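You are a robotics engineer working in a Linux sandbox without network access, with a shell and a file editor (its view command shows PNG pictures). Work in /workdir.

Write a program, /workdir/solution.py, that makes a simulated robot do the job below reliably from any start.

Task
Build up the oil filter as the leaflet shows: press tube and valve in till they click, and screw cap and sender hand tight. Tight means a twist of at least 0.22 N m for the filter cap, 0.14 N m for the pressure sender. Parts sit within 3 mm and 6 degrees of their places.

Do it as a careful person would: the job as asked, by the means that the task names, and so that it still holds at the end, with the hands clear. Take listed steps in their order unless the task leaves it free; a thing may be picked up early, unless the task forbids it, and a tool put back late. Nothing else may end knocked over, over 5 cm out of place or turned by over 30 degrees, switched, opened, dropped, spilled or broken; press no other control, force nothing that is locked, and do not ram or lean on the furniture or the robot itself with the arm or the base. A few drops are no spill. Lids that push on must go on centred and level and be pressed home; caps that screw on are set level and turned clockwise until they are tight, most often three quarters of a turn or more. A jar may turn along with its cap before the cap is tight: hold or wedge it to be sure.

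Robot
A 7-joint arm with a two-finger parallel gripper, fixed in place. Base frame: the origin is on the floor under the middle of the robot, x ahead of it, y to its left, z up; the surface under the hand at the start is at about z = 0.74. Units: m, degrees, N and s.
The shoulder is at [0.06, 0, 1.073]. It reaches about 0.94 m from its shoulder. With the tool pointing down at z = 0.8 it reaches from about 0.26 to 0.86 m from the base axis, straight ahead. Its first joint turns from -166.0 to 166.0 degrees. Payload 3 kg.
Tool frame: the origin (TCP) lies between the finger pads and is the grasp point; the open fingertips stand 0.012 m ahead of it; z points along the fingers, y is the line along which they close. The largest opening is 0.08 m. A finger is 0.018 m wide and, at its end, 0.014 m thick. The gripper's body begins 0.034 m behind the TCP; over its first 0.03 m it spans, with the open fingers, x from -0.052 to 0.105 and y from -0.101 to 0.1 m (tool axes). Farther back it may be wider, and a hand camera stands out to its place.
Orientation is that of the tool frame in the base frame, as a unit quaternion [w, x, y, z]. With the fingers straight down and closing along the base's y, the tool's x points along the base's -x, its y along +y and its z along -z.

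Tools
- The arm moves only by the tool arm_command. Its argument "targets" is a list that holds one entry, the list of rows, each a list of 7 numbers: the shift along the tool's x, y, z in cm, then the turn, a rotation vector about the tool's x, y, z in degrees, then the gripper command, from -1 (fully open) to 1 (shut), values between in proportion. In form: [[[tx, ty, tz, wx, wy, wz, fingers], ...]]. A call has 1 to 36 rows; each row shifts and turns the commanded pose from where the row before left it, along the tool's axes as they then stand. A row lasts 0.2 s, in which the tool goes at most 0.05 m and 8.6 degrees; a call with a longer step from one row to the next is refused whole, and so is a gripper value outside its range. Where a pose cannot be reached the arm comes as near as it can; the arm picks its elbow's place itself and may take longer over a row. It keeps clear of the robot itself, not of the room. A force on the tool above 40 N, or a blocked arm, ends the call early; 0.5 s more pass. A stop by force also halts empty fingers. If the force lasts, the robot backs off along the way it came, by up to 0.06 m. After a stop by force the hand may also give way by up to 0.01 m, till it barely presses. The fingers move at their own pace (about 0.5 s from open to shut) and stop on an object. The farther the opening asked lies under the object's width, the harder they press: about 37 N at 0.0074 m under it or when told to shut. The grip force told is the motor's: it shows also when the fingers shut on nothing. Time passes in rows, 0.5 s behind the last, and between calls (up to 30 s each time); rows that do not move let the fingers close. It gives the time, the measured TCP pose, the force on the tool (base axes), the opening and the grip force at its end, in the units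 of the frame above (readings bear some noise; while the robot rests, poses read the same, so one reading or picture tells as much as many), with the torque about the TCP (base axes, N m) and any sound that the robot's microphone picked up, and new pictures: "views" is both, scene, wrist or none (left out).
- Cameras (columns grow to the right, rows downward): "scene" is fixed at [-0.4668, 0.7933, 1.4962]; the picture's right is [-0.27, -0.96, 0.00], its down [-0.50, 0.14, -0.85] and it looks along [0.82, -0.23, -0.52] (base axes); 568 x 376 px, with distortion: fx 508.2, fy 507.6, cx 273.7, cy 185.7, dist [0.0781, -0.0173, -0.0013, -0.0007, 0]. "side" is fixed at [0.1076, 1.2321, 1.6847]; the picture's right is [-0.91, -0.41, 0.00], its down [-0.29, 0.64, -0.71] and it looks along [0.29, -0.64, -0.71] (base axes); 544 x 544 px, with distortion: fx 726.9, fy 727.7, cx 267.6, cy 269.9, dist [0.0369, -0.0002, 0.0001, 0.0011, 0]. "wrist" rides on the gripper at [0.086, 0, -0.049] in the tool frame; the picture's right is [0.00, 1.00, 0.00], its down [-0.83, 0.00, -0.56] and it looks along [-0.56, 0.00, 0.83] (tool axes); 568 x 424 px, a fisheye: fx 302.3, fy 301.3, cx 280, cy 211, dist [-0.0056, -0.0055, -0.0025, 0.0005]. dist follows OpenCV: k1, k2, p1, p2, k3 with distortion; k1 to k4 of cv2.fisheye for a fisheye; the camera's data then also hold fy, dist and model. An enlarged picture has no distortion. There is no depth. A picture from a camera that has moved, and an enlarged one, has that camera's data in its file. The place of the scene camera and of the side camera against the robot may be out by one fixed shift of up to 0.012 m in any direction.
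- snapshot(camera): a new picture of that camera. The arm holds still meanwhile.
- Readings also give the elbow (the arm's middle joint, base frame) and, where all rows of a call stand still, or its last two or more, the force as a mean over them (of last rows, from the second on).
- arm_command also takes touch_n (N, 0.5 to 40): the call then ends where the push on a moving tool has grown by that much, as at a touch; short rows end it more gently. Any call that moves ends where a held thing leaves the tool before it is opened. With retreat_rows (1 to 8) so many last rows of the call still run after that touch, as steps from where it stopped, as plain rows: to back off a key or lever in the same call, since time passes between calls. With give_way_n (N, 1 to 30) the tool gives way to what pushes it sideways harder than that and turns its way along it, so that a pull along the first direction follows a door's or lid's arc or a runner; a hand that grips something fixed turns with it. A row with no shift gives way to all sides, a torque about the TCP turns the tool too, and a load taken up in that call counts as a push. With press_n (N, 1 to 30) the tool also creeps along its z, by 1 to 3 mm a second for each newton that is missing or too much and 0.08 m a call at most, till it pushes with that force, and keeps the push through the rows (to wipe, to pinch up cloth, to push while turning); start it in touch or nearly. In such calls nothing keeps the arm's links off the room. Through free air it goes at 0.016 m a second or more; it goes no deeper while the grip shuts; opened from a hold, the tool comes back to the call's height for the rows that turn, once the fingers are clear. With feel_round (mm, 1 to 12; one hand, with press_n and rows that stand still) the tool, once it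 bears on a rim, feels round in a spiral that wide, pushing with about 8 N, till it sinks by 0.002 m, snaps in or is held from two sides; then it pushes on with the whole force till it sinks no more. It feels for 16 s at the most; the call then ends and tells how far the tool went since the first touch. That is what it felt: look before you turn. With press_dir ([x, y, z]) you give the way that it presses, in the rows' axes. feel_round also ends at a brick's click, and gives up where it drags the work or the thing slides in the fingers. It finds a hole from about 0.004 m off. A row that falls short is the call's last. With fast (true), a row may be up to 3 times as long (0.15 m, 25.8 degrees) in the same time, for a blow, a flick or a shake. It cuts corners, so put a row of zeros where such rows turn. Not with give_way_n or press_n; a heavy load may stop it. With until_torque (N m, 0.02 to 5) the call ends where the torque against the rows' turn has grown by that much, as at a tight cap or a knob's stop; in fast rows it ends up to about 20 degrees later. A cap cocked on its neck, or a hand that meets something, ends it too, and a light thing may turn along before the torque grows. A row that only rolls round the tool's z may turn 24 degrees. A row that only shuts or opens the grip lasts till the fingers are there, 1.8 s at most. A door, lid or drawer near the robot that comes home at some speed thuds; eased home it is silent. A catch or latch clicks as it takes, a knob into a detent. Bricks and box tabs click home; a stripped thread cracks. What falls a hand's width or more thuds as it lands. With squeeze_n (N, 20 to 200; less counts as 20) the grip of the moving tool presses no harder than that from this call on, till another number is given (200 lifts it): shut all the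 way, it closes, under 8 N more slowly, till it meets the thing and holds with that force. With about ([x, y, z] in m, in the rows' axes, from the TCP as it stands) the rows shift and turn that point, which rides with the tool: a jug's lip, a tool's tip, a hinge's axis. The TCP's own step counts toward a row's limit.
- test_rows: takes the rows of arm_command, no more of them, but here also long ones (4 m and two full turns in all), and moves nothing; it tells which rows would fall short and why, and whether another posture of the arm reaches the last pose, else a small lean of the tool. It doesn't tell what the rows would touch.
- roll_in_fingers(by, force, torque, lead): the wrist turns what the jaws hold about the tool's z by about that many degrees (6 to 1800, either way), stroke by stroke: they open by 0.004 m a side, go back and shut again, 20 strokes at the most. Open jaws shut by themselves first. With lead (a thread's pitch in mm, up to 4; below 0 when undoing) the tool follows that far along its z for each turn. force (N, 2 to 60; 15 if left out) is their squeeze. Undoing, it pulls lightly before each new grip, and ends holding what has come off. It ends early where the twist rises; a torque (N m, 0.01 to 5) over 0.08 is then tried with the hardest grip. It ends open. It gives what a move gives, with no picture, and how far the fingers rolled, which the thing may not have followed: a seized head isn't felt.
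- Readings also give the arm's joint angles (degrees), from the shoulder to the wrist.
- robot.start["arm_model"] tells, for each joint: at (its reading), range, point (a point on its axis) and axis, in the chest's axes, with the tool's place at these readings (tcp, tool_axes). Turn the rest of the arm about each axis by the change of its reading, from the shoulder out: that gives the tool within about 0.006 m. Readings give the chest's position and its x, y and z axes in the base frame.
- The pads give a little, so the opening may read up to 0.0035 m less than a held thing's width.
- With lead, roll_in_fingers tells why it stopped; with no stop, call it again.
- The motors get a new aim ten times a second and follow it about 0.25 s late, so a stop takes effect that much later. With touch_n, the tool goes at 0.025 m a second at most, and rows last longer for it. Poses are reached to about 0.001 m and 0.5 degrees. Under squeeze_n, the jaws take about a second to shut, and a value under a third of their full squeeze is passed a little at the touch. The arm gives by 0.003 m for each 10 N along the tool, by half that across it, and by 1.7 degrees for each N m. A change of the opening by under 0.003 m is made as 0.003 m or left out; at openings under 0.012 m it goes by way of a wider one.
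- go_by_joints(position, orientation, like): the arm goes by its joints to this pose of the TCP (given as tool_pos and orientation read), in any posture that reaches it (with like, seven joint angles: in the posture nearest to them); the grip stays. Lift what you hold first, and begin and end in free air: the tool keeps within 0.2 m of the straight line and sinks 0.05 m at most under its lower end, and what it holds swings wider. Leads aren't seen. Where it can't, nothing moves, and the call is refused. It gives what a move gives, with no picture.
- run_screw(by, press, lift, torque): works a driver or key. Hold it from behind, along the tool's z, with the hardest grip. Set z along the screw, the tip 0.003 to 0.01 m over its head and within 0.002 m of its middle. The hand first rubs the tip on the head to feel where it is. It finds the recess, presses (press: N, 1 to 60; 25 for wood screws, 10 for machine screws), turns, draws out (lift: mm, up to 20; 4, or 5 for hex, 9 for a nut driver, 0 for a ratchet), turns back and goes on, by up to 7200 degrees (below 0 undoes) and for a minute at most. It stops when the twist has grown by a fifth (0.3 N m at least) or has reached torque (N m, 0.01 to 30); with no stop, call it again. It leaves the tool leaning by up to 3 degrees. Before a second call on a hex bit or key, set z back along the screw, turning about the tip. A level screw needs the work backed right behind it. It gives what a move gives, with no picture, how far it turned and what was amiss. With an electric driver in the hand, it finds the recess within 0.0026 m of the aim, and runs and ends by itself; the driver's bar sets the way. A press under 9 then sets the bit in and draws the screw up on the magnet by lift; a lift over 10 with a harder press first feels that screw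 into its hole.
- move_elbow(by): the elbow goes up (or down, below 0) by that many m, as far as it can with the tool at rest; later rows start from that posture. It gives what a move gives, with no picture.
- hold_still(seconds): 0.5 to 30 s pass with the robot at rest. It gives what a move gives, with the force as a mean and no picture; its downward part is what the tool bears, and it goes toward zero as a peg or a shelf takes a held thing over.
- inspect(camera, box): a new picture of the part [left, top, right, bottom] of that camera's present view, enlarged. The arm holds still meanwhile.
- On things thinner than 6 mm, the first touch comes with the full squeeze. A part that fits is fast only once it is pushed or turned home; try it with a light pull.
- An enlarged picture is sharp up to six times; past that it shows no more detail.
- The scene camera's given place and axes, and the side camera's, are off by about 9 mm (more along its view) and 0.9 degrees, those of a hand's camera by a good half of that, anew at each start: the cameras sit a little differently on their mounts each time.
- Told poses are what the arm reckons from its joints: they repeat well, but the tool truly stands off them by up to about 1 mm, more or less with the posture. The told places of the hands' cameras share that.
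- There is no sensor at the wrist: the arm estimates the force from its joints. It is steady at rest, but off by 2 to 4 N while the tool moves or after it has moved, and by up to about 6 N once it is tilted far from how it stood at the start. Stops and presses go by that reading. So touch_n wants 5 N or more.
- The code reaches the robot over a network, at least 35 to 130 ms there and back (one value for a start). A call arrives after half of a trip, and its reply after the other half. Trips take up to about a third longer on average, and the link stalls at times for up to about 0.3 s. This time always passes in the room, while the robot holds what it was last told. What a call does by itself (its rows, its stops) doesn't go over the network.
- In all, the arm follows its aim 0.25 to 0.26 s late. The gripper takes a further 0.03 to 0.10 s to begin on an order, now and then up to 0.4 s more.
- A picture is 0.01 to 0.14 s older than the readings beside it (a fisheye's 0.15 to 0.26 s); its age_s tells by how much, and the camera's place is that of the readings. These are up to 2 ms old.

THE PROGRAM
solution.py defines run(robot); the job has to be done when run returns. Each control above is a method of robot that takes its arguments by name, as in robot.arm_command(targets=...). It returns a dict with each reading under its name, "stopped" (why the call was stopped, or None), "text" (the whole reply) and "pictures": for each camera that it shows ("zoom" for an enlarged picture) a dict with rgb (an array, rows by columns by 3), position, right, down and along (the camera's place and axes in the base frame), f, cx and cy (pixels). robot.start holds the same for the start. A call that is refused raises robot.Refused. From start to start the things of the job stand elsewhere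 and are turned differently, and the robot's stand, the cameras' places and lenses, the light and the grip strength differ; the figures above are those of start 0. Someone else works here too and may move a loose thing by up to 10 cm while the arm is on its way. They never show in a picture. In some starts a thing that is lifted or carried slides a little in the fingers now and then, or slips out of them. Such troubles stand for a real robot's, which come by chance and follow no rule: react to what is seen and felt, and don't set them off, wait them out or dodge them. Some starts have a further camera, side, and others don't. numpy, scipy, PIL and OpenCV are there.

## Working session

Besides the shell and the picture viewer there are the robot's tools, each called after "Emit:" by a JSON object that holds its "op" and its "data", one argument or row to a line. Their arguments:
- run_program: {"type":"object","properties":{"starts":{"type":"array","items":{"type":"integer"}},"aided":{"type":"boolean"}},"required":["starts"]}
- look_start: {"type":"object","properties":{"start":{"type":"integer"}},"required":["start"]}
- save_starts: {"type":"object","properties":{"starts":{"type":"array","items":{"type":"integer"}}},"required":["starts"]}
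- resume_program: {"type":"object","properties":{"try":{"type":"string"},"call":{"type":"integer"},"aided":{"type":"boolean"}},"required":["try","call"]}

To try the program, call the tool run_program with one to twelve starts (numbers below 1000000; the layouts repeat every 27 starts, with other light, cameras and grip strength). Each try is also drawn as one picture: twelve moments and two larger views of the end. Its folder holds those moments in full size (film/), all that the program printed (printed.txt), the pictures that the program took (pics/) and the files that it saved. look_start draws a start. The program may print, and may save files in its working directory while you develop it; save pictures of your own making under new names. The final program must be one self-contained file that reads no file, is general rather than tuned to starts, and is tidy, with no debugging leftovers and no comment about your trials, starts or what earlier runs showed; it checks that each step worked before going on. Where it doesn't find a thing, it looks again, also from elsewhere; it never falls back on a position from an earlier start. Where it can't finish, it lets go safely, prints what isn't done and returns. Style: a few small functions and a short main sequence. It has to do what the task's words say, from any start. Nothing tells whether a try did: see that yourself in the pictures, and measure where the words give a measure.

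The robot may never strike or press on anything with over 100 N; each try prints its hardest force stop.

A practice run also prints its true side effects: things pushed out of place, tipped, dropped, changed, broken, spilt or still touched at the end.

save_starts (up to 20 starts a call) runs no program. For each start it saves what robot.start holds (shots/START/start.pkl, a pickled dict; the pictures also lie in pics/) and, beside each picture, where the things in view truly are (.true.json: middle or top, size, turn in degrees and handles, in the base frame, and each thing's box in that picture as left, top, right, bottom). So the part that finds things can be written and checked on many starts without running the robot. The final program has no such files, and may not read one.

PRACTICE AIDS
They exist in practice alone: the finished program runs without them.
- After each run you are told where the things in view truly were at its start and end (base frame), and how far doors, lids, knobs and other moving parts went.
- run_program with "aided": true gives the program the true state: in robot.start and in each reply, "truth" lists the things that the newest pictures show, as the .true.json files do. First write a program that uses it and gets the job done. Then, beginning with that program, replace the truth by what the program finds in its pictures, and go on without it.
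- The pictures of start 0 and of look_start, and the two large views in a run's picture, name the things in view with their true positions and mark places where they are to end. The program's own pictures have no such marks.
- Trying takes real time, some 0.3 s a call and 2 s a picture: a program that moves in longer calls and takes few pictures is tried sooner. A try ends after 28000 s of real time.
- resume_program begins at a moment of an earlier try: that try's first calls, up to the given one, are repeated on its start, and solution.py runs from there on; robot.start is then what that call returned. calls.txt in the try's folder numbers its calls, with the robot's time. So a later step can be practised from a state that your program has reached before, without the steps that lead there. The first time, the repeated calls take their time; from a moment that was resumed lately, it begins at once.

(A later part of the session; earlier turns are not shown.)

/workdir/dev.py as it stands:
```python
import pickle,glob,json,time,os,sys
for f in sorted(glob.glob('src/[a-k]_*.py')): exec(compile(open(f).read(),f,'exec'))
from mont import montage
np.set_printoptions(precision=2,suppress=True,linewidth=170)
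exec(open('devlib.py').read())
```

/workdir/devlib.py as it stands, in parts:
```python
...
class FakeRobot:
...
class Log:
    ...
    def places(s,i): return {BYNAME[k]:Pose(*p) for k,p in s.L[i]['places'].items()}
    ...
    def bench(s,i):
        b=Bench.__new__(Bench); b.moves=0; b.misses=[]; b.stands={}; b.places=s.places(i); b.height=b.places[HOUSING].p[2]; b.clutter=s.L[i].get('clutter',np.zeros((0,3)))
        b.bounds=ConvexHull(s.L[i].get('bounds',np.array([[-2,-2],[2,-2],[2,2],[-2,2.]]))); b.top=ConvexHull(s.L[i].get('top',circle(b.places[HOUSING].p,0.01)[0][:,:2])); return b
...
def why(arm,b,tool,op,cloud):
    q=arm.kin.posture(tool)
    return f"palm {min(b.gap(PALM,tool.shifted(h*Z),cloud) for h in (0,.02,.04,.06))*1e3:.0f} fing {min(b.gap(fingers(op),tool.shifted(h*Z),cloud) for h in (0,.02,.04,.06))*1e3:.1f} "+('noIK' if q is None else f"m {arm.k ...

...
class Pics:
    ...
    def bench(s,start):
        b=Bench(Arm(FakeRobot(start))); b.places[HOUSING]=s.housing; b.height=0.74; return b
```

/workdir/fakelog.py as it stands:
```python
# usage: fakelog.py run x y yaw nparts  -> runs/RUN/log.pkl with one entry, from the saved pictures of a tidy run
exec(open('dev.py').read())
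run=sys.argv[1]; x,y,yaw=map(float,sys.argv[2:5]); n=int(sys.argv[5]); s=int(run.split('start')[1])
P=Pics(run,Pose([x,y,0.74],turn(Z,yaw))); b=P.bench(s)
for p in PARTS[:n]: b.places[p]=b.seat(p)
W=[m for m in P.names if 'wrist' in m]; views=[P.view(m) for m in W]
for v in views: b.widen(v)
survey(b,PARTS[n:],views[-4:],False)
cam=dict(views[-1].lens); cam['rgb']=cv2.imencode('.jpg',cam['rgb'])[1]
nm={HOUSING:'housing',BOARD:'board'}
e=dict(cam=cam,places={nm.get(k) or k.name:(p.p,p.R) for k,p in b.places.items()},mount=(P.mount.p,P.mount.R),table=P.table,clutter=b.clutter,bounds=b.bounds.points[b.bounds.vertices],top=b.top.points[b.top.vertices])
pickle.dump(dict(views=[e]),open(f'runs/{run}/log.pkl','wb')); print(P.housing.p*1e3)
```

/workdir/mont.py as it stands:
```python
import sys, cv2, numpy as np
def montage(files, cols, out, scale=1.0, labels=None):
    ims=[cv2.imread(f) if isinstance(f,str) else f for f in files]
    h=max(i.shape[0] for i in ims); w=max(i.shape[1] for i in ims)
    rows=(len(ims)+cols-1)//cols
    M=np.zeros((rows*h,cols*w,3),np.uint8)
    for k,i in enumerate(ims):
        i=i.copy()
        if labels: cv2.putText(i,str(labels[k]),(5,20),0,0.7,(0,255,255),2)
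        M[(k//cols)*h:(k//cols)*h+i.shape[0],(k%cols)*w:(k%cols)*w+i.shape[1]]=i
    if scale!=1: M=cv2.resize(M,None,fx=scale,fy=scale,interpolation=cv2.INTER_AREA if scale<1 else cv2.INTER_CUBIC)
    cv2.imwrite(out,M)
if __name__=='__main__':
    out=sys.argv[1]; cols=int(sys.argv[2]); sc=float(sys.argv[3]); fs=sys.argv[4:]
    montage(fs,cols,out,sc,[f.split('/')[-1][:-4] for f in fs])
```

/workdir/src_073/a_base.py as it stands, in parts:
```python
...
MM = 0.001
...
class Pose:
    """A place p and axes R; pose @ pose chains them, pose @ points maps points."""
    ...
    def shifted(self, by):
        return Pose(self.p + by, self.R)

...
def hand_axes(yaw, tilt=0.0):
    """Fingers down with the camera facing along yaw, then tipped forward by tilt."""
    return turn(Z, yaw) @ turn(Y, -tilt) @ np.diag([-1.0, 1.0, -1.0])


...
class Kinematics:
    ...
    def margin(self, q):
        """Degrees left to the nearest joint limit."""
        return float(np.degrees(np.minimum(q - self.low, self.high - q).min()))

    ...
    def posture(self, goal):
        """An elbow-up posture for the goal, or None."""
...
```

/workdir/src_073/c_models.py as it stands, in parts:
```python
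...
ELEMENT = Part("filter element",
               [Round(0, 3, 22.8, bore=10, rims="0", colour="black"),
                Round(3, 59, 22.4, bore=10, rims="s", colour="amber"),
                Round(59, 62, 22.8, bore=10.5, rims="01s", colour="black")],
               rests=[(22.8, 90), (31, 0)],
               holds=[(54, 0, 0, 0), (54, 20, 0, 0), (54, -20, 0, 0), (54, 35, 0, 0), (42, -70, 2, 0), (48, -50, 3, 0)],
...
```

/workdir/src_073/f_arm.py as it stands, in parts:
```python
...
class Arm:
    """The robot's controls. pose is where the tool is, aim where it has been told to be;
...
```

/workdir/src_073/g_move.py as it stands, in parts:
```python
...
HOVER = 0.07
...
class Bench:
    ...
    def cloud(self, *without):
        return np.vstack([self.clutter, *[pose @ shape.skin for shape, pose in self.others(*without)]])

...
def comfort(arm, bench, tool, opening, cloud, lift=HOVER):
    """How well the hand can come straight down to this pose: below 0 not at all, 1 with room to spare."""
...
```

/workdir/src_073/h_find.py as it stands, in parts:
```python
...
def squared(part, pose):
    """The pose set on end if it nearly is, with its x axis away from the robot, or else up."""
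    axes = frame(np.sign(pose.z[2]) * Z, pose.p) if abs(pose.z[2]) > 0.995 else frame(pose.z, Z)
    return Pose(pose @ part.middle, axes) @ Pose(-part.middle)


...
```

Emit:
{"op": "run_program", "data": {
  "starts": [651,652,653,655,656,657,659,660,662,665,667,671]
}}

```text
start 651: the program ran to its end; ended at 826 s after 394 calls; force stops 2, the hardest at 51 N; side effects: none; picture: runs/073_start651/film.png
truly, at the start (base frame, m): filter element middle [0.374, 0.585, 0.771], turned -68.0 degrees; sealing ring middle [0.667, 0.335, 0.766], turned -45.0 degrees; centre tube middle [0.72, 0.422, 0.783], turned -45.0 degrees; bypass valve middle [0.784, 0.305, 0.751], turned -174.0 degrees; filter cap middle [0.53, 0.615, 0.773], turned -127.0 degrees; pressure sender middle [0.46, 0.366, 0.751], turned -8.0 degrees
truly, at the end (base frame, m): filter element middle [0.513, 0.491, 0.807], turned -82.0 degrees; sealing ring middle [0.513, 0.492, 0.782], turned -10.0 degrees; centre tube middle [0.512, 0.492, 0.803], turned -34.0 degrees; bypass valve middle [0.512, 0.492, 0.842], turned -151.0 degrees; filter cap middle [0.512, 0.492, 0.831], turned 130.0 degrees; pressure sender middle [0.569, 0.435, 0.79], turned -122.0 degrees; parts board middle [0.696, 0.364, 0.752], turned -45.0 degrees; leaflet middle [0.662, 0.751, 0.873], turned -44.0 degrees; slim relay middle [0.23, 0.716, 0.763], turned -45.0 degrees; cube relay middle [0.269, 0.756, 0.763], turned -45.0 degrees; fuse puller middle [0.309, 0.796, 0.765], turned -45.0 degrees
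the filter is built up

start 652: the program ran to its end; ended at 1004 s after 480 calls; force stops 0; side effects: none; picture: runs/073_start652/film.png
truly, at the start (base frame, m): filter element middle [0.762, 0.066, 0.771], turned 148.0 degrees; sealing ring middle [0.53, -0.281, 0.766], turned -83.0 degrees; centre tube middle [0.625, -0.245, 0.783], turned -83.0 degrees; bypass valve middle [0.697, 0.047, 0.751], turned 6.0 degrees; filter cap middle [0.683, 0.171, 0.773], turned -99.0 degrees; pressure sender middle [0.63, 0.084, 0.751], turned -99.0 degrees; slim relay middle [0.569, 0.344, 0.763], turned -90.0 degrees; cube relay middle [0.625, 0.344, 0.763], turned -90.0 degrees; cube relay middle [0.569, 0.396, 0.763], turned -90.0 degrees; fuse puller middle [0.681, 0.344, 0.765], turned -90.0 degrees; slim relay middle [0.625, 0.396, 0.763], turned -90.0 degrees; relay carrier middle [0.625, 0.37, 0.748], turned -90.0 degrees; cube relay middle [0.681, 0.396, 0.763], turned -90.0 degrees
truly, at the end (base frame, m): filter element middle [0.609, -0.015, 0.807], turned 140.0 degrees; sealing ring middle [0.61, -0.015, 0.782], turned -94.0 degrees; centre tube middle [0.61, -0.015, 0.803], turned -62.0 degrees; bypass valve middle [0.61, -0.015, 0.842], turned -69.0 degrees; filter cap middle [0.61, -0.015, 0.831], turned -25.0 degrees; pressure sender middle [0.61, -0.095, 0.79], turned -154.0 degrees; parts board middle [0.569, -0.276, 0.752], turned -83.0 degrees; leaflet middle [0.923, 0.02, 0.873], turned -92.0 degrees; slim relay middle [0.569, 0.344, 0.763], turned -90.0 degrees; cube relay middle [0.625, 0.344, 0.763], turned -90.0 degrees
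pressure sender: it slipped out of the fingers
the filter is built up

start 653: the program ran to its end; ended at 1020 s after 466 calls; force stops 0; side effects: none; picture: runs/073_start653/film.png
truly, at the start (base frame, m): filter element middle [0.405, 0.444, 0.771], turned -66.0 degrees; sealing ring middle [0.629, 0.259, 0.766], turned -46.0 degrees; centre tube middle [0.684, 0.346, 0.783], turned -46.0 degrees; bypass valve middle [0.626, 0.548, 0.751], turned 170.0 degrees; filter cap middle [0.455, 0.579, 0.773], turned -171.0 degrees; pressure sender middle [0.584, 0.526, 0.751], turned -173.0 degrees; parts board middle [0.658, 0.287, 0.752], turned -46.0 degrees
truly, at the end (base frame, m): filter element middle [0.548, 0.456, 0.807], turned -74.0 degrees; sealing ring middle [0.548, 0.456, 0.782], turned 48.0 degrees; centre tube middle [0.548, 0.456, 0.803], turned -33.0 degrees; bypass valve middle [0.548, 0.456, 0.842], turned -172.0 degrees; filter cap middle [0.548, 0.456, 0.831], turned -79.0 degrees; pressure sender middle [0.605, 0.4, 0.79], turned -137.0 degrees; parts board middle [0.658, 0.287, 0.752], turned -46.0 degrees; leaflet middle [0.792, 0.582, 0.873], turned -43.0 degrees; slim relay middle [0.265, 0.681, 0.763], turned -45.0 degrees; cube relay middle [0.305, 0.721, 0.763], turned -45.0 degrees; fuse puller middle [0.344, 0.76, 0.765], turned -45.0 degrees
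centre tube: it slipped out of the fingers
filter cap: it slipped out of the fingers
the filter is built up

start 655: the program ran to its end; ended at 1215 s after 575 calls; force stops 0; side effects: none; picture: runs/073_start655/film.png
truly, at the start (base frame, m): filter element middle [0.403, 0.433, 0.771], turned 127.0 degrees; sealing ring middle [0.681, 0.3, 0.766], turned -52.0 degrees; centre tube middle [0.745, 0.38, 0.783], turned -52.0 degrees; bypass valve middle [0.501, 0.322, 0.751], turned 5.0 degrees; filter cap middle [0.587, 0.597, 0.773], turned -117.0 degrees; pressure sender middle [0.669, 0.555, 0.751], turned -74.0 degrees; parts board middle [0.713, 0.325, 0.752], turned -52.0 degrees
truly, at the end (base frame, m): filter element middle [0.513, 0.492, 0.807], turned 131.0 degrees; sealing ring middle [0.513, 0.492, 0.782], turned 56.0 degrees; centre tube middle [0.512, 0.492, 0.803], turned -35.0 degrees; bypass valve middle [0.512, 0.492, 0.842], turned 14.0 degrees; filter cap middle [0.512, 0.492, 0.831], turned 105.0 degrees; pressure sender middle [0.569, 0.435, 0.79], turned 57.0 degrees; parts board middle [0.713, 0.325, 0.752], turned -52.0 degrees; leaflet middle [0.755, 0.706, 0.873], turned -45.0 degrees; slim relay middle [0.23, 0.716, 0.763], turned -45.0 degrees; cube relay middle [0.269, 0.756, 0.763], turned -45.0 degrees; fuse puller middle [0.309, 0.796, 0.765], turned -45.0 degrees
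centre tube: the arm was stopped on its way: the held thing left the tool; the commanded pose is now the measured one
centre tube: it slipped out of the fingers
pressure sender: it slipped out of the fingers
the filter is built up

start 656: the program ran to its end; ended at 911 s after 409 calls; force stops 0; side effects: none; picture: runs/073_start656/film.png
truly, at the start (base frame, m): filter element middle [0.346, 0.788, 0.771], turned 114.0 degrees; sealing ring middle [0.576, 0.374, 0.766], turned -60.0 degrees; centre tube middle [0.65, 0.443, 0.783], turned -60.0 degrees; bypass valve middle [0.48, 0.503, 0.757], turned -168.0 degrees; filter cap middle [0.332, 0.658, 0.773], turned -75.0 degrees; pressure sender middle [0.496, 0.62, 0.751], turned 27.0 degrees; parts board middle [0.61, 0.393, 0.752], turned -60.0 degrees
truly, at the end (base frame, m): filter element middle [0.406, 0.527, 0.807], turned 130.0 degrees; sealing ring middle [0.406, 0.527, 0.782], turned -133.0 degrees; centre tube middle [0.406, 0.527, 0.803], turned -44.0 degrees; bypass valve middle [0.406, 0.527, 0.842], turned -140.0 degrees; filter cap middle [0.406, 0.527, 0.831], turned -33.0 degrees; pressure sender middle [0.463, 0.47, 0.79], turned -105.0 degrees; parts board middle [0.611, 0.394, 0.752], turned -60.0 degrees; leaflet middle [0.62, 0.728, 0.873], turned -43.0 degrees; cube relay middle [0.163, 0.791, 0.763], turned -45.0 degrees; fuse puller middle [0.203, 0.831, 0.765], turned -45.0 degrees
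the filter is built up

start 657: the program ran to its end; ended at 1261 s after 602 calls; force stops 1, the hardest at 44 N; side effects: none; picture: runs/073_start657/film.png
truly, at the start (base frame, m): filter element middle [0.385, 0.614, 0.771], turned -112.0 degrees; sealing ring middle [0.601, 0.274, 0.766], turned -40.0 degrees; centre tube middle [0.646, 0.365, 0.783], turned -40.0 degrees; bypass valve middle [0.489, 0.588, 0.751], turned 74.0 degrees; filter cap middle [0.628, 0.493, 0.773], turned -53.0 degrees; pressure sender middle [0.438, 0.27, 0.751], turned 25.0 degrees; parts board middle [0.627, 0.305, 0.752], turned -40.0 degrees
truly, at the end (base frame, m): filter element middle [0.441, 0.492, 0.807], turned -165.0 degrees; sealing ring middle [0.442, 0.491, 0.782], turned 53.0 degrees; centre tube middle [0.442, 0.492, 0.803], turned -22.0 degrees; bypass valve middle [0.442, 0.492, 0.842], turned 40.0 degrees; filter cap middle [0.442, 0.492, 0.831], turned -19.0 degrees; pressure sender middle [0.498, 0.435, 0.79], turned -105.0 degrees; parts board middle [0.627, 0.305, 0.752], turned -40.0 degrees; leaflet middle [0.698, 0.675, 0.873], turned -46.0 degrees; slim relay middle [0.159, 0.716, 0.763], turned -45.0 degrees; cube relay middle [0.198, 0.756, 0.763], turned -45.0 degrees; fuse puller middle [0.238, 0.796, 0.765], turned -45.0 degrees
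bypass valve: the fingers did not close on it
filter cap: it slipped out of the fingers
filter cap: it slipped out of the fingers
the filter is built up

start 659: the program ran to its end; ended at 1472 s after 636 calls; force stops 0; side effects: none; picture: runs/073_start659/film.png
truly, at the start (base frame, m): filter element middle [0.487, 0.343, 0.771], turned -24.0 degrees; sealing ring middle [0.667, 0.335, 0.766], turned -45.0 degrees; centre tube middle [0.72, 0.422, 0.783], turned -45.0 degrees; bypass valve middle [0.573, 0.331, 0.751], turned 4.0 degrees; filter cap middle [0.446, 0.615, 0.773], turned 43.0 degrees; pressure sender middle [0.794, 0.311, 0.751], turned -166.0 degrees; parts board middle [0.696, 0.364, 0.752], turned -45.0 degrees
truly, at the end (base frame, m): filter element middle [0.512, 0.491, 0.807], turned -25.0 degrees; sealing ring middle [0.513, 0.492, 0.782], turned 38.0 degrees; centre tube middle [0.512, 0.492, 0.803], turned -34.0 degrees; bypass valve middle [0.512, 0.492, 0.842], turned 35.0 degrees; filter cap middle [0.512, 0.492, 0.831], turned 62.0 degrees; pressure sender middle [0.569, 0.435, 0.79], turned -122.0 degrees; parts board middle [0.696, 0.363, 0.752], turned -45.0 degrees; leaflet middle [0.706, 0.68, 0.873], turned -34.0 degrees; slim relay middle [0.23, 0.716, 0.763], turned -45.0 degrees; cube relay middle [0.269, 0.756, 0.763], turned -45.0 degrees; fuse puller middle [0.309, 0.796, 0.765], turned -45.0 degrees
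bypass valve: the fingers did not close on it
filter cap: it did not go in
the filter is built up

start 660: the program ran to its end; ended at 1047 s after 351 calls; force stops 0; side effects: none; picture: runs/073_start660/film.png
truly, at the start (base frame, m): filter element middle [0.495, 0.756, 0.771], turned 130.0 degrees; sealing ring middle [0.526, 0.235, 0.766], turned -23.0 degrees; centre tube middle [0.542, 0.335, 0.783], turned -23.0 degrees; bypass valve middle [0.574, 0.502, 0.751], turned 169.0 degrees; filter cap middle [0.306, 0.645, 0.773], turned -2.0 degrees; pressure sender middle [0.379, 0.448, 0.752], turned -78.0 degrees; parts board middle [0.541, 0.272, 0.752], turned -23.0 degrees; leaflet middle [0.719, 0.572, 0.873], turned -51.0 degrees
truly, at the end (base frame, m): filter element middle [0.502, 0.829, 0.771], turned 131.0 degrees; sealing ring middle [0.526, 0.235, 0.766], turned -23.0 degrees; centre tube middle [0.442, 0.492, 0.803], turned -8.0 degrees; bypass valve middle [0.574, 0.502, 0.751], turned 169.0 degrees; filter cap middle [0.306, 0.645, 0.773], turned -2.0 degrees; pressure sender middle [0.202, 0.491, 0.751], turned 158.0 degrees; parts board middle [0.541, 0.272, 0.752], turned -23.0 degrees; leaflet middle [0.719, 0.572, 0.873], turned -51.0 degrees; slim relay middle [0.159, 0.716, 0.763], turned -45.0 degrees; cube relay middle [0.198, 0.756, 0.763], turned -45.0 degrees; fuse puller middle [0.238, 0.796, 0.765], turned -45.0 degrees; relay carrier middle [0.18, 0.774, 0.748], turned -45.0 degrees; cube relay middle [0.122, 0.753, 0.763], turned -45.0 degrees; slim relay middle [0.162, 0.793, 0.763], turned -45.0 degrees; cube relay middle [0.201, 0.832, 0.763], turned -45.0 degrees
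filter element: it is no longer where it was
filter element: the hand cannot get at it
filter element: the hand cannot get at it
filter element: the hand cannot get at it
filter element: the hand cannot get at it
filter element: the hand cannot get at it
filter element: the hand cannot get at it
filter element: the hand cannot get at it
filter element: the hand cannot get at it
filter element: the hand cannot get at it
not done: filter element, bypass valve, sealing ring, filter cap, pressure sender

start 662: the program ran to its end; ended at 850 s after 404 calls; force stops 0; side effects: none; picture: runs/073_start662/film.png
truly, at the start (base frame, m): filter element middle [0.492, 0.661, 0.771], turned -105.0 degrees; sealing ring middle [0.542, 0.402, 0.766], turned -48.0 degrees; centre tube middle [0.599, 0.486, 0.783], turned -48.0 degrees; bypass valve middle [0.613, 0.58, 0.751], turned 102.0 degrees; filter cap middle [0.272, 0.755, 0.773], turned -134.0 degrees; pressure sender middle [0.647, 0.535, 0.751], turned -17.0 degrees
truly, at the end (base frame, m): filter element middle [0.406, 0.598, 0.807], turned -112.0 degrees; sealing ring middle [0.407, 0.598, 0.782], turned 43.0 degrees; centre tube middle [0.407, 0.598, 0.803], turned -31.0 degrees; bypass valve middle [0.407, 0.598, 0.842], turned 113.0 degrees; filter cap middle [0.407, 0.598, 0.831], turned -19.0 degrees; pressure sender middle [0.463, 0.541, 0.79], turned -118.0 degrees; parts board middle [0.574, 0.427, 0.752], turned -50.0 degrees; leaflet middle [0.65, 0.812, 0.873], turned -45.0 degrees; slim relay middle [0.124, 0.822, 0.763], turned -45.0 degrees; cube relay middle [0.163, 0.862, 0.763], turned -45.0 degrees
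sealing ring: it slipped out of the fingers
the filter is built up

start 665: the program ran to its end; ended at 888 s after 427 calls; force stops 0; side effects: none; picture: runs/073_start665/film.png
truly, at the start (base frame, m): filter element middle [0.48, 0.699, 0.771], turned -109.0 degrees; sealing ring middle [0.668, 0.315, 0.766], turned -50.0 degrees; centre tube middle [0.727, 0.398, 0.783], turned -50.0 degrees; bypass valve middle [0.649, 0.524, 0.751], turned -116.0 degrees; filter cap middle [0.516, 0.573, 0.773], turned 56.0 degrees; pressure sender middle [0.76, 0.178, 0.751], turned -156.0 degrees; parts board middle [0.698, 0.341, 0.752], turned -50.0 degrees
truly, at the end (base frame, m): filter element middle [0.548, 0.457, 0.807], turned -125.0 degrees; sealing ring middle [0.548, 0.457, 0.782], turned -16.0 degrees; centre tube middle [0.548, 0.456, 0.803], turned -39.0 degrees; bypass valve middle [0.548, 0.456, 0.842], turned 115.0 degrees; filter cap middle [0.548, 0.456, 0.831], turned -34.0 degrees; pressure sender middle [0.604, 0.4, 0.79], turned 164.0 degrees; parts board middle [0.698, 0.342, 0.752], turned -50.0 degrees; leaflet middle [0.805, 0.617, 0.873], turned -46.0 degrees
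sealing ring: the arm was stopped on its way: the held thing left the tool; the commanded pose is now the measured one
pressure sender: it is no longer where it was
the filter is built up

start 667: the program ran to its end; ended at 1399 s after 612 calls; force stops 2, the hardest at 44 N; side effects: none; picture: runs/073_start667/film.png
truly, at the start (base frame, m): filter element middle [0.4, 0.754, 0.771], turned 20.0 degrees; sealing ring middle [0.552, 0.44, 0.766], turned -76.0 degrees; centre tube middle [0.642, 0.487, 0.783], turned -76.0 degrees; bypass valve middle [0.508, 0.597, 0.751], turned -47.0 degrees; filter cap middle [0.35, 0.513, 0.773], turned -76.0 degrees; pressure sender middle [0.478, 0.667, 0.751], turned -71.0 degrees
truly, at the end (base frame, m): filter element middle [0.406, 0.598, 0.807], turned 13.0 degrees; sealing ring middle [0.406, 0.597, 0.782], turned -138.0 degrees; centre tube middle [0.406, 0.598, 0.803], turned -58.0 degrees; bypass valve middle [0.406, 0.598, 0.842], turned -1.0 degrees; filter cap middle [0.406, 0.598, 0.831], turned -21.0 degrees; pressure sender middle [0.463, 0.541, 0.79], turned -110.0 degrees; parts board middle [0.591, 0.449, 0.752], turned -76.0 degrees; leaflet middle [0.634, 0.812, 0.873], turned -48.0 degrees; slim relay middle [0.123, 0.822, 0.763], turned -45.0 degrees; cube relay middle [0.163, 0.862, 0.763], turned -45.0 degrees
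centre tube: the fingers did not close on it
the filter is built up

start 671: the program ran to its end; ended at 762 s after 365 calls; force stops 0; side effects: none; picture: runs/073_start671/film.png
truly, at the start (base frame, m): filter element middle [0.739, -0.104, 0.771], turned -125.0 degrees; sealing ring middle [0.507, -0.257, 0.766], turned -107.0 degrees; centre tube middle [0.609, -0.263, 0.783], turned -107.0 degrees; bypass valve middle [0.756, 0.071, 0.751], turned 111.0 degrees; filter cap middle [0.468, -0.029, 0.773], turned 58.0 degrees; pressure sender middle [0.515, 0.058, 0.751], turned -14.0 degrees; parts board middle [0.545, -0.268, 0.752], turned -107.0 degrees
truly, at the end (base frame, m): filter element middle [0.61, -0.015, 0.807], turned -118.0 degrees; sealing ring middle [0.61, -0.016, 0.782], turned 17.0 degrees; centre tube middle [0.61, -0.015, 0.803], turned -84.0 degrees; bypass valve middle [0.61, -0.015, 0.842], turned 103.0 degrees; filter cap middle [0.61, -0.015, 0.831], turned -4.0 degrees; pressure sender middle [0.61, -0.095, 0.79], turned 101.0 degrees; parts board middle [0.545, -0.269, 0.752], turned -107.0 degrees; leaflet middle [0.912, -0.065, 0.873], turned -90.0 degrees; slim relay middle [0.569, 0.344, 0.763], turned -90.0 degrees; cube relay middle [0.625, 0.344, 0.763], turned -90.0 degrees; fuse puller middle [0.681, 0.344, 0.765], turned -90.0 degrees
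the filter is built up
```

```bash
cd /workdir; python - <<'E'
import cv2,numpy as np,glob
d='runs/073_start660/'
im=cv2.imread(d+'film.png'); cv2.imwrite('v/a.png',im[600:])
E
sed -n '/^def hemmed_in/,$p' src/i_carry.py; python fakelog.py 073_start660 0.442 0.492 -45 1 2>&1 | cut -c1-160
```

```text
def hemmed_in(arm, bench, part, pose):
    """Whether the part will be hard to take in this pose, once those before it are in."""
    earlier = PARTS[:PARTS.index(part)]
    cloud = np.vstack([bench.cloud(part, *earlier), *[bench.seat(other) @ other.skin for other in earlier]])
    return all(easiest(arm, bench, squared(part, pose), hold, hold.opening, cloud)[0] < 0.25 for hold in part.holds)


def open_spots(bench, part, middle, reach):
    """Places on the table round a point, the most open and handy first."""
    cloud, cells = bench.cloud(part)[::7], bench.ground(middle, reach, 0.02)
    room = np.linalg.norm(cells[:, None, :2] - cloud[cloud[:, 2] > bench.height + 0.004, :2], axis=2).min(1)
    room = np.minimum(room, depth_in(bench.top, cells)).clip(0, 0.13)
    return cells[np.argsort(0.2 * np.abs(np.linalg.norm(cells[:, :2], axis=1) - 0.58) - room)]


def carry_aside(arm, bench, part):
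    """Sets the part down in the open, upright or on its side, if the hand can get at it; whether it could.
    One that stands on its head is tipped till it falls on its side, and the ring is set down aslant to fall flat."""
    pose, cloud = squared(part, bench.places[part]), bench.cloud(part)
    holds = [hold for hold in part.holds + part.spare_holds
             if easiest(arm, bench, pose, hold, hold.opening, cloud)[0] > 0.15]
    rest = Pose() if pose.z[2] > 0.9 else part.rests[0]
    tipped = RING.leaning(55) if part is RING else part.leaning(115) if pose.z[2] < -0.9 else rest
    debug("aside", part.name, len(holds))
    spots = open_spots(bench, part, bench.places[HOUSING].p, 0.26)[:30:10] if holds else []
    for spot, yaw in product(spots, (180, 120, -120, 0)):
        place = Pose(spot, turn(Z, bearing(spot) + yaw))
        ease, hold, take, give = plan(arm, bench, part, holds, place @ tipped)
        debug("aside", part.name, spot, yaw, ease, hold and (hold.p * 1000, hold.z, hold.width))
        if ease > 0.1 and not hemmed_in(arm, bench, part, place @ rest):
            pick(arm, bench, part, hold, take)
            put_down(arm, bench, give)
            return True
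    return False


def drag_aside(arm, bench, part):
    """Draws the part towards the open under the tips of the shut fingers, if they can get at it; whether they could.
    They bear on its top, on the near end of that if it lies far off, or on the low side of a ring that leans."""
    pose, cloud = bench.places[part], bench.cloud(part)
    skin = pose @ part.skin
    crest = skin[skin[:, 2] < skin[:, 2].min() + 5 * MM] if part is RING else skin
    crest = crest[crest[:, 2] > crest[:, 2].max() - 1.5 * MM]
    top = crest.mean(0)
    near = (top + 3 * min(crest, key=np.linalg.norm)) / 4
    ways = [(top, fingertips()), (top, fingertips(30, 8)), (top, fingertips(-12, 7)), (near, fingertips(46, 8))]
    cloud = cloud[np.linalg.norm(cloud - top, axis=1) < 0.4]
    tall = cloud[(cloud[:, 2] > skin[:, 2].min() + 3 * MM) & (np.linalg.norm(cloud - top, axis=1) < 0.2)]
    for spot in open_spots(bench, part, top, 0.1)[:40]:
        steps = np.linspace(0, 1, 21)[:, None] * (spot - top) * [1, 1, 0]
        gaps = np.array([part.distance(pose.inv @ (tall - step)).min(initial=4 * MM) for step in steps])
        if (gaps < np.maximum.accumulate(gaps) - MM).any():
            continue
        passed = np.vstack([cloud - step for step in steps[::4]])
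        for point, tips in ways:
            ease, tool = easiest(arm, bench, Pose(point, frame(Z, point)), tips, 0, passed)
            debug("drag", part.name, ease, steps[-1])
            if ease > 0.1:
                touch_with_fingertips(arm, bench, tool)
                arm.press(6, steps[-1])
                arm.shift(HOVER * Z, 0.015)
                return True
    return False


def make_room(arm, bench, found):
    """Moves aside a part that is hemmed in, or else one beside it; whether anything was moved."""
    places = bench.places
    movable = [part for part in found if part is not RING or places[RING].z[2] < 0.95]
    stuck = [part for part in movable if hemmed_in(arm, bench, part, places[part])
             and measure(arm, bench, part, found[part]) and hemmed_in(arm, bench, part, places[part])]
    beside = [part for part in movable if part not in stuck and any(
        np.linalg.norm(places[part].p - places[other].p) < 0.04 + part.radius + other.radius for other in stuck)]
    return (any(carry_aside(arm, bench, part) for part in stuck)
            or any(measure(arm, bench, part, found[part]) and carry_aside(arm, bench, part) for part in beside)
            or any(drag_aside(arm, bench, part) for part in stuck))
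survey filter cap (1.49, 90, array([307., 645., 773.])) (1.48, 90, array([307., 644., 773.]))
survey filter element (1.75, 0, array([503., 827., 771.])) (1.24, 91, array([495., 823., 762.]))
survey sealing ring (1.7, 0, array([525., 234., 766.])) (1.27, 0, array([537., 228., 742.]))
survey pressure sender (1.33, 96, array([202., 491., 751.])) (1.02, 96, array([582., 500., 751.]))
survey bypass valve (1.6, 0, array([575., 500., 751.])) (1.16, 90, array([578., 505., 751.]))
board [0.9, 0.9, 0.6, 0.6, 0.49, 0.47] 66.962
[441.5 490.3 740. ]
```

View /workdir/v/a.png

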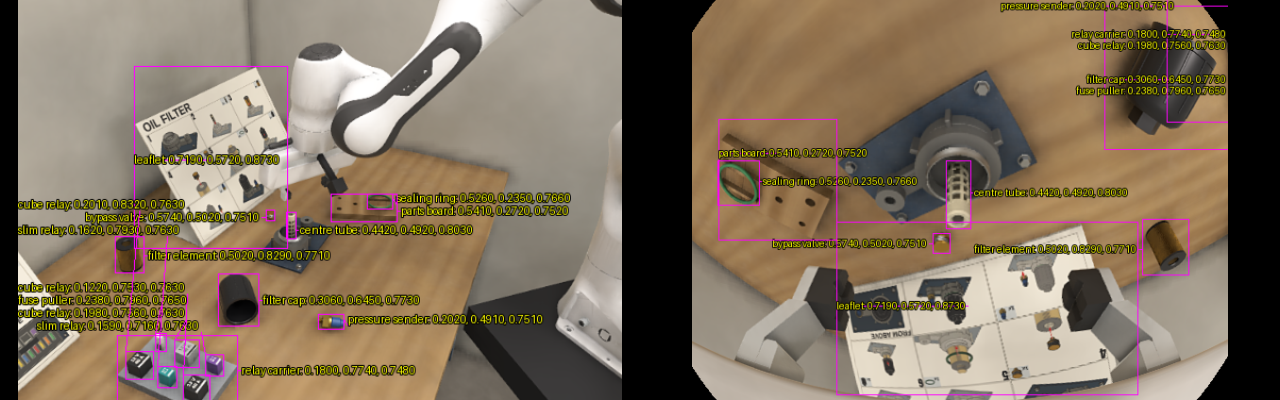

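```bash
cd /workdir && cat > x31.py <<'E'
exec(open('dev.py').read())
L=Log('073_start660'); b=L.bench(0); arm=Arm(FakeRobot(660)); cloud=b.cloud(ELEMENT); pose=squared(ELEMENT,b.places[ELEMENT])
print('shoulder',arm.kin.shoulder,'limits',np.degrees(arm.kin.low),np.degrees(arm.kin.high))
for tilt in (20,35,45,55,65,75,85):
    for z in (54,44):
        for back in (0,8):
            tool=pose@Pose(z*MM*Z,hand_axes(0,tilt))@Pose(-back*MM*Z)
            q=arm.kin.posture(tool); qa=arm.kin.posture(tool.shifted(HOVER*Z))
            print(tilt,z,back,round(comfort(arm,b,tool,0.057,cloud),2),why(arm,b,tool,0.057,cloud),'w',round(np.linalg.norm(tool.p-0.2*tool.z-arm.kin.shoulder),3),q is not None and np.degrees(q).round(),qa is not None and round(arm.kin.margin(qa)))
E
python x31.py | cut -c1-170
```

```text
shoulder [0.06 0.   1.07] limits [-164.  -99. -164.    6. -164.  -33. -209.] [164.  99. 164. 174. 164. 179. 119.]
20 54 0 -1.0 palm 12 fing 39.6 noIK w 0.875 False False
20 54 8 -1.0 palm 12 fing 47.2 noIK w 0.872 False False
20 44 0 -1.0 palm 11 fing 29.6 noIK w 0.876 False False
20 44 8 -1.0 palm 11 fing 37.2 noIK w 0.873 False False
35 54 0 -1.0 palm 8 fing 39.0 noIK w 0.832 False False
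35 54 8 -1.0 palm 8 fing 45.6 noIK w 0.827 False False
35 44 0 -1.0 palm 8 fing 29.0 noIK w 0.834 False False
35 44 8 -1.0 palm 8 fing 35.6 noIK w 0.828 False False
45 54 0 -0.22 palm 2 fing 39.2 noIK w 0.809 False False
45 54 8 -1.0 palm 8 fing 44.8 noIK w 0.803 False False
45 44 0 -1.05 palm -8 fing 29.2 noIK w 0.811 False False
45 44 8 -0.58 palm -2 fing 34.8 noIK w 0.804 False False
55 54 0 -1.74 palm -16 fing 39.7 noIK w 0.792 False False
55 54 8 -1.36 palm -11 fing 44.3 noIK w 0.785 False False
55 44 0 -2.57 palm -26 fing 29.7 noIK w 0.795 False False
55 44 8 -2.19 palm -21 fing 34.3 noIK w 0.787 False False
65 54 0 -3.08 palm -32 fing 40.8 noIK w 0.782 False False
65 54 8 -2.8 palm -29 fing 44.2 noIK w 0.774 False False
65 44 0 -3.92 palm -42 fing 30.8 noIK w 0.785 False False
65 44 8 -3.63 palm -39 fing 34.2 noIK w 0.777 False False
75 54 0 -4.21 palm -46 fing 42.2 noIK w 0.78 False False
75 54 8 -4.04 palm -43 fing 44.3 noIK w 0.772 False False
75 44 0 -5.04 palm -56 fing 32.2 noIK w 0.783 False False
75 44 8 -4.87 palm -53 fing 34.3 noIK w 0.775 False False
85 54 0 -5.08 palm -56 fing 44.0 noIK w 0.785 False False
85 54 8 -5.02 palm -55 fing 44.7 noIK w 0.777 False False
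85 44 0 -5.92 palm -66 fing 34.0 noIK w 0.788 False False
85 44 8 -5.86 palm -65 fing 34.7 noIK w 0.78 False False
```

```bash
cd /workdir && cmp solution.py runs/073_start671/solution.py && cmp solution.py solution_073.py && echo "same file as tested"; grep -c "debug\|truth\|pickle\|open(" solution.py; python - <<'E'
import cv2,numpy as np
ims=[]
for s in (651,652,653,655,656,657,659,660,662,665,667,671):
    im=cv2.imread(f'runs/073_start{s}/film.png')[600:,690:1230]; im=cv2.resize(im,(360,267)); cv2.putText(im,str(s),(4,24),0,0.8,(255,255,255),2); ims.append(im)
cv2.imwrite('v/a.png',np.vstack([np.hstack(ims[i:i+4]) for i in (0,4,8)]))
E
```

```text
same file as tested
0
```

View /workdir/v/a.png

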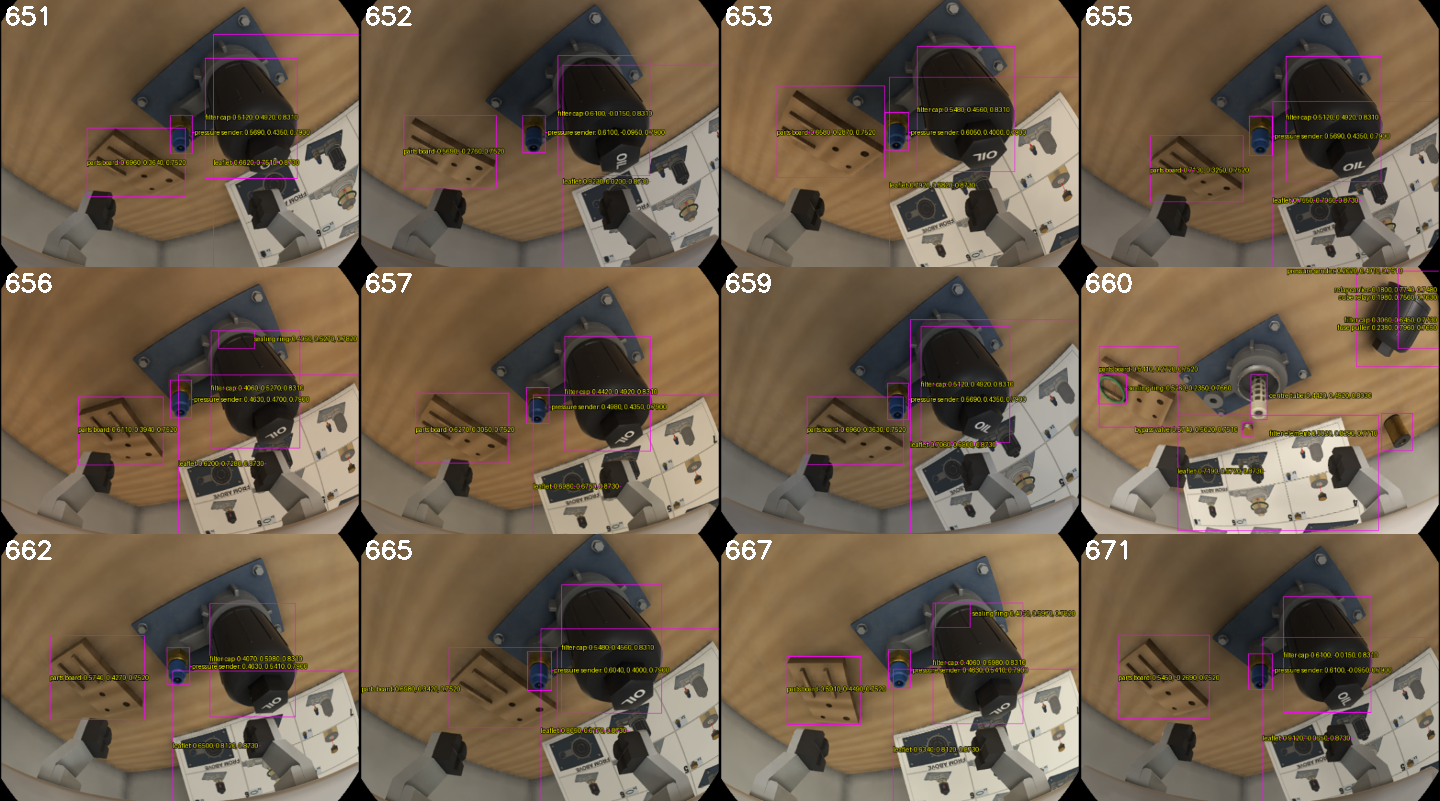

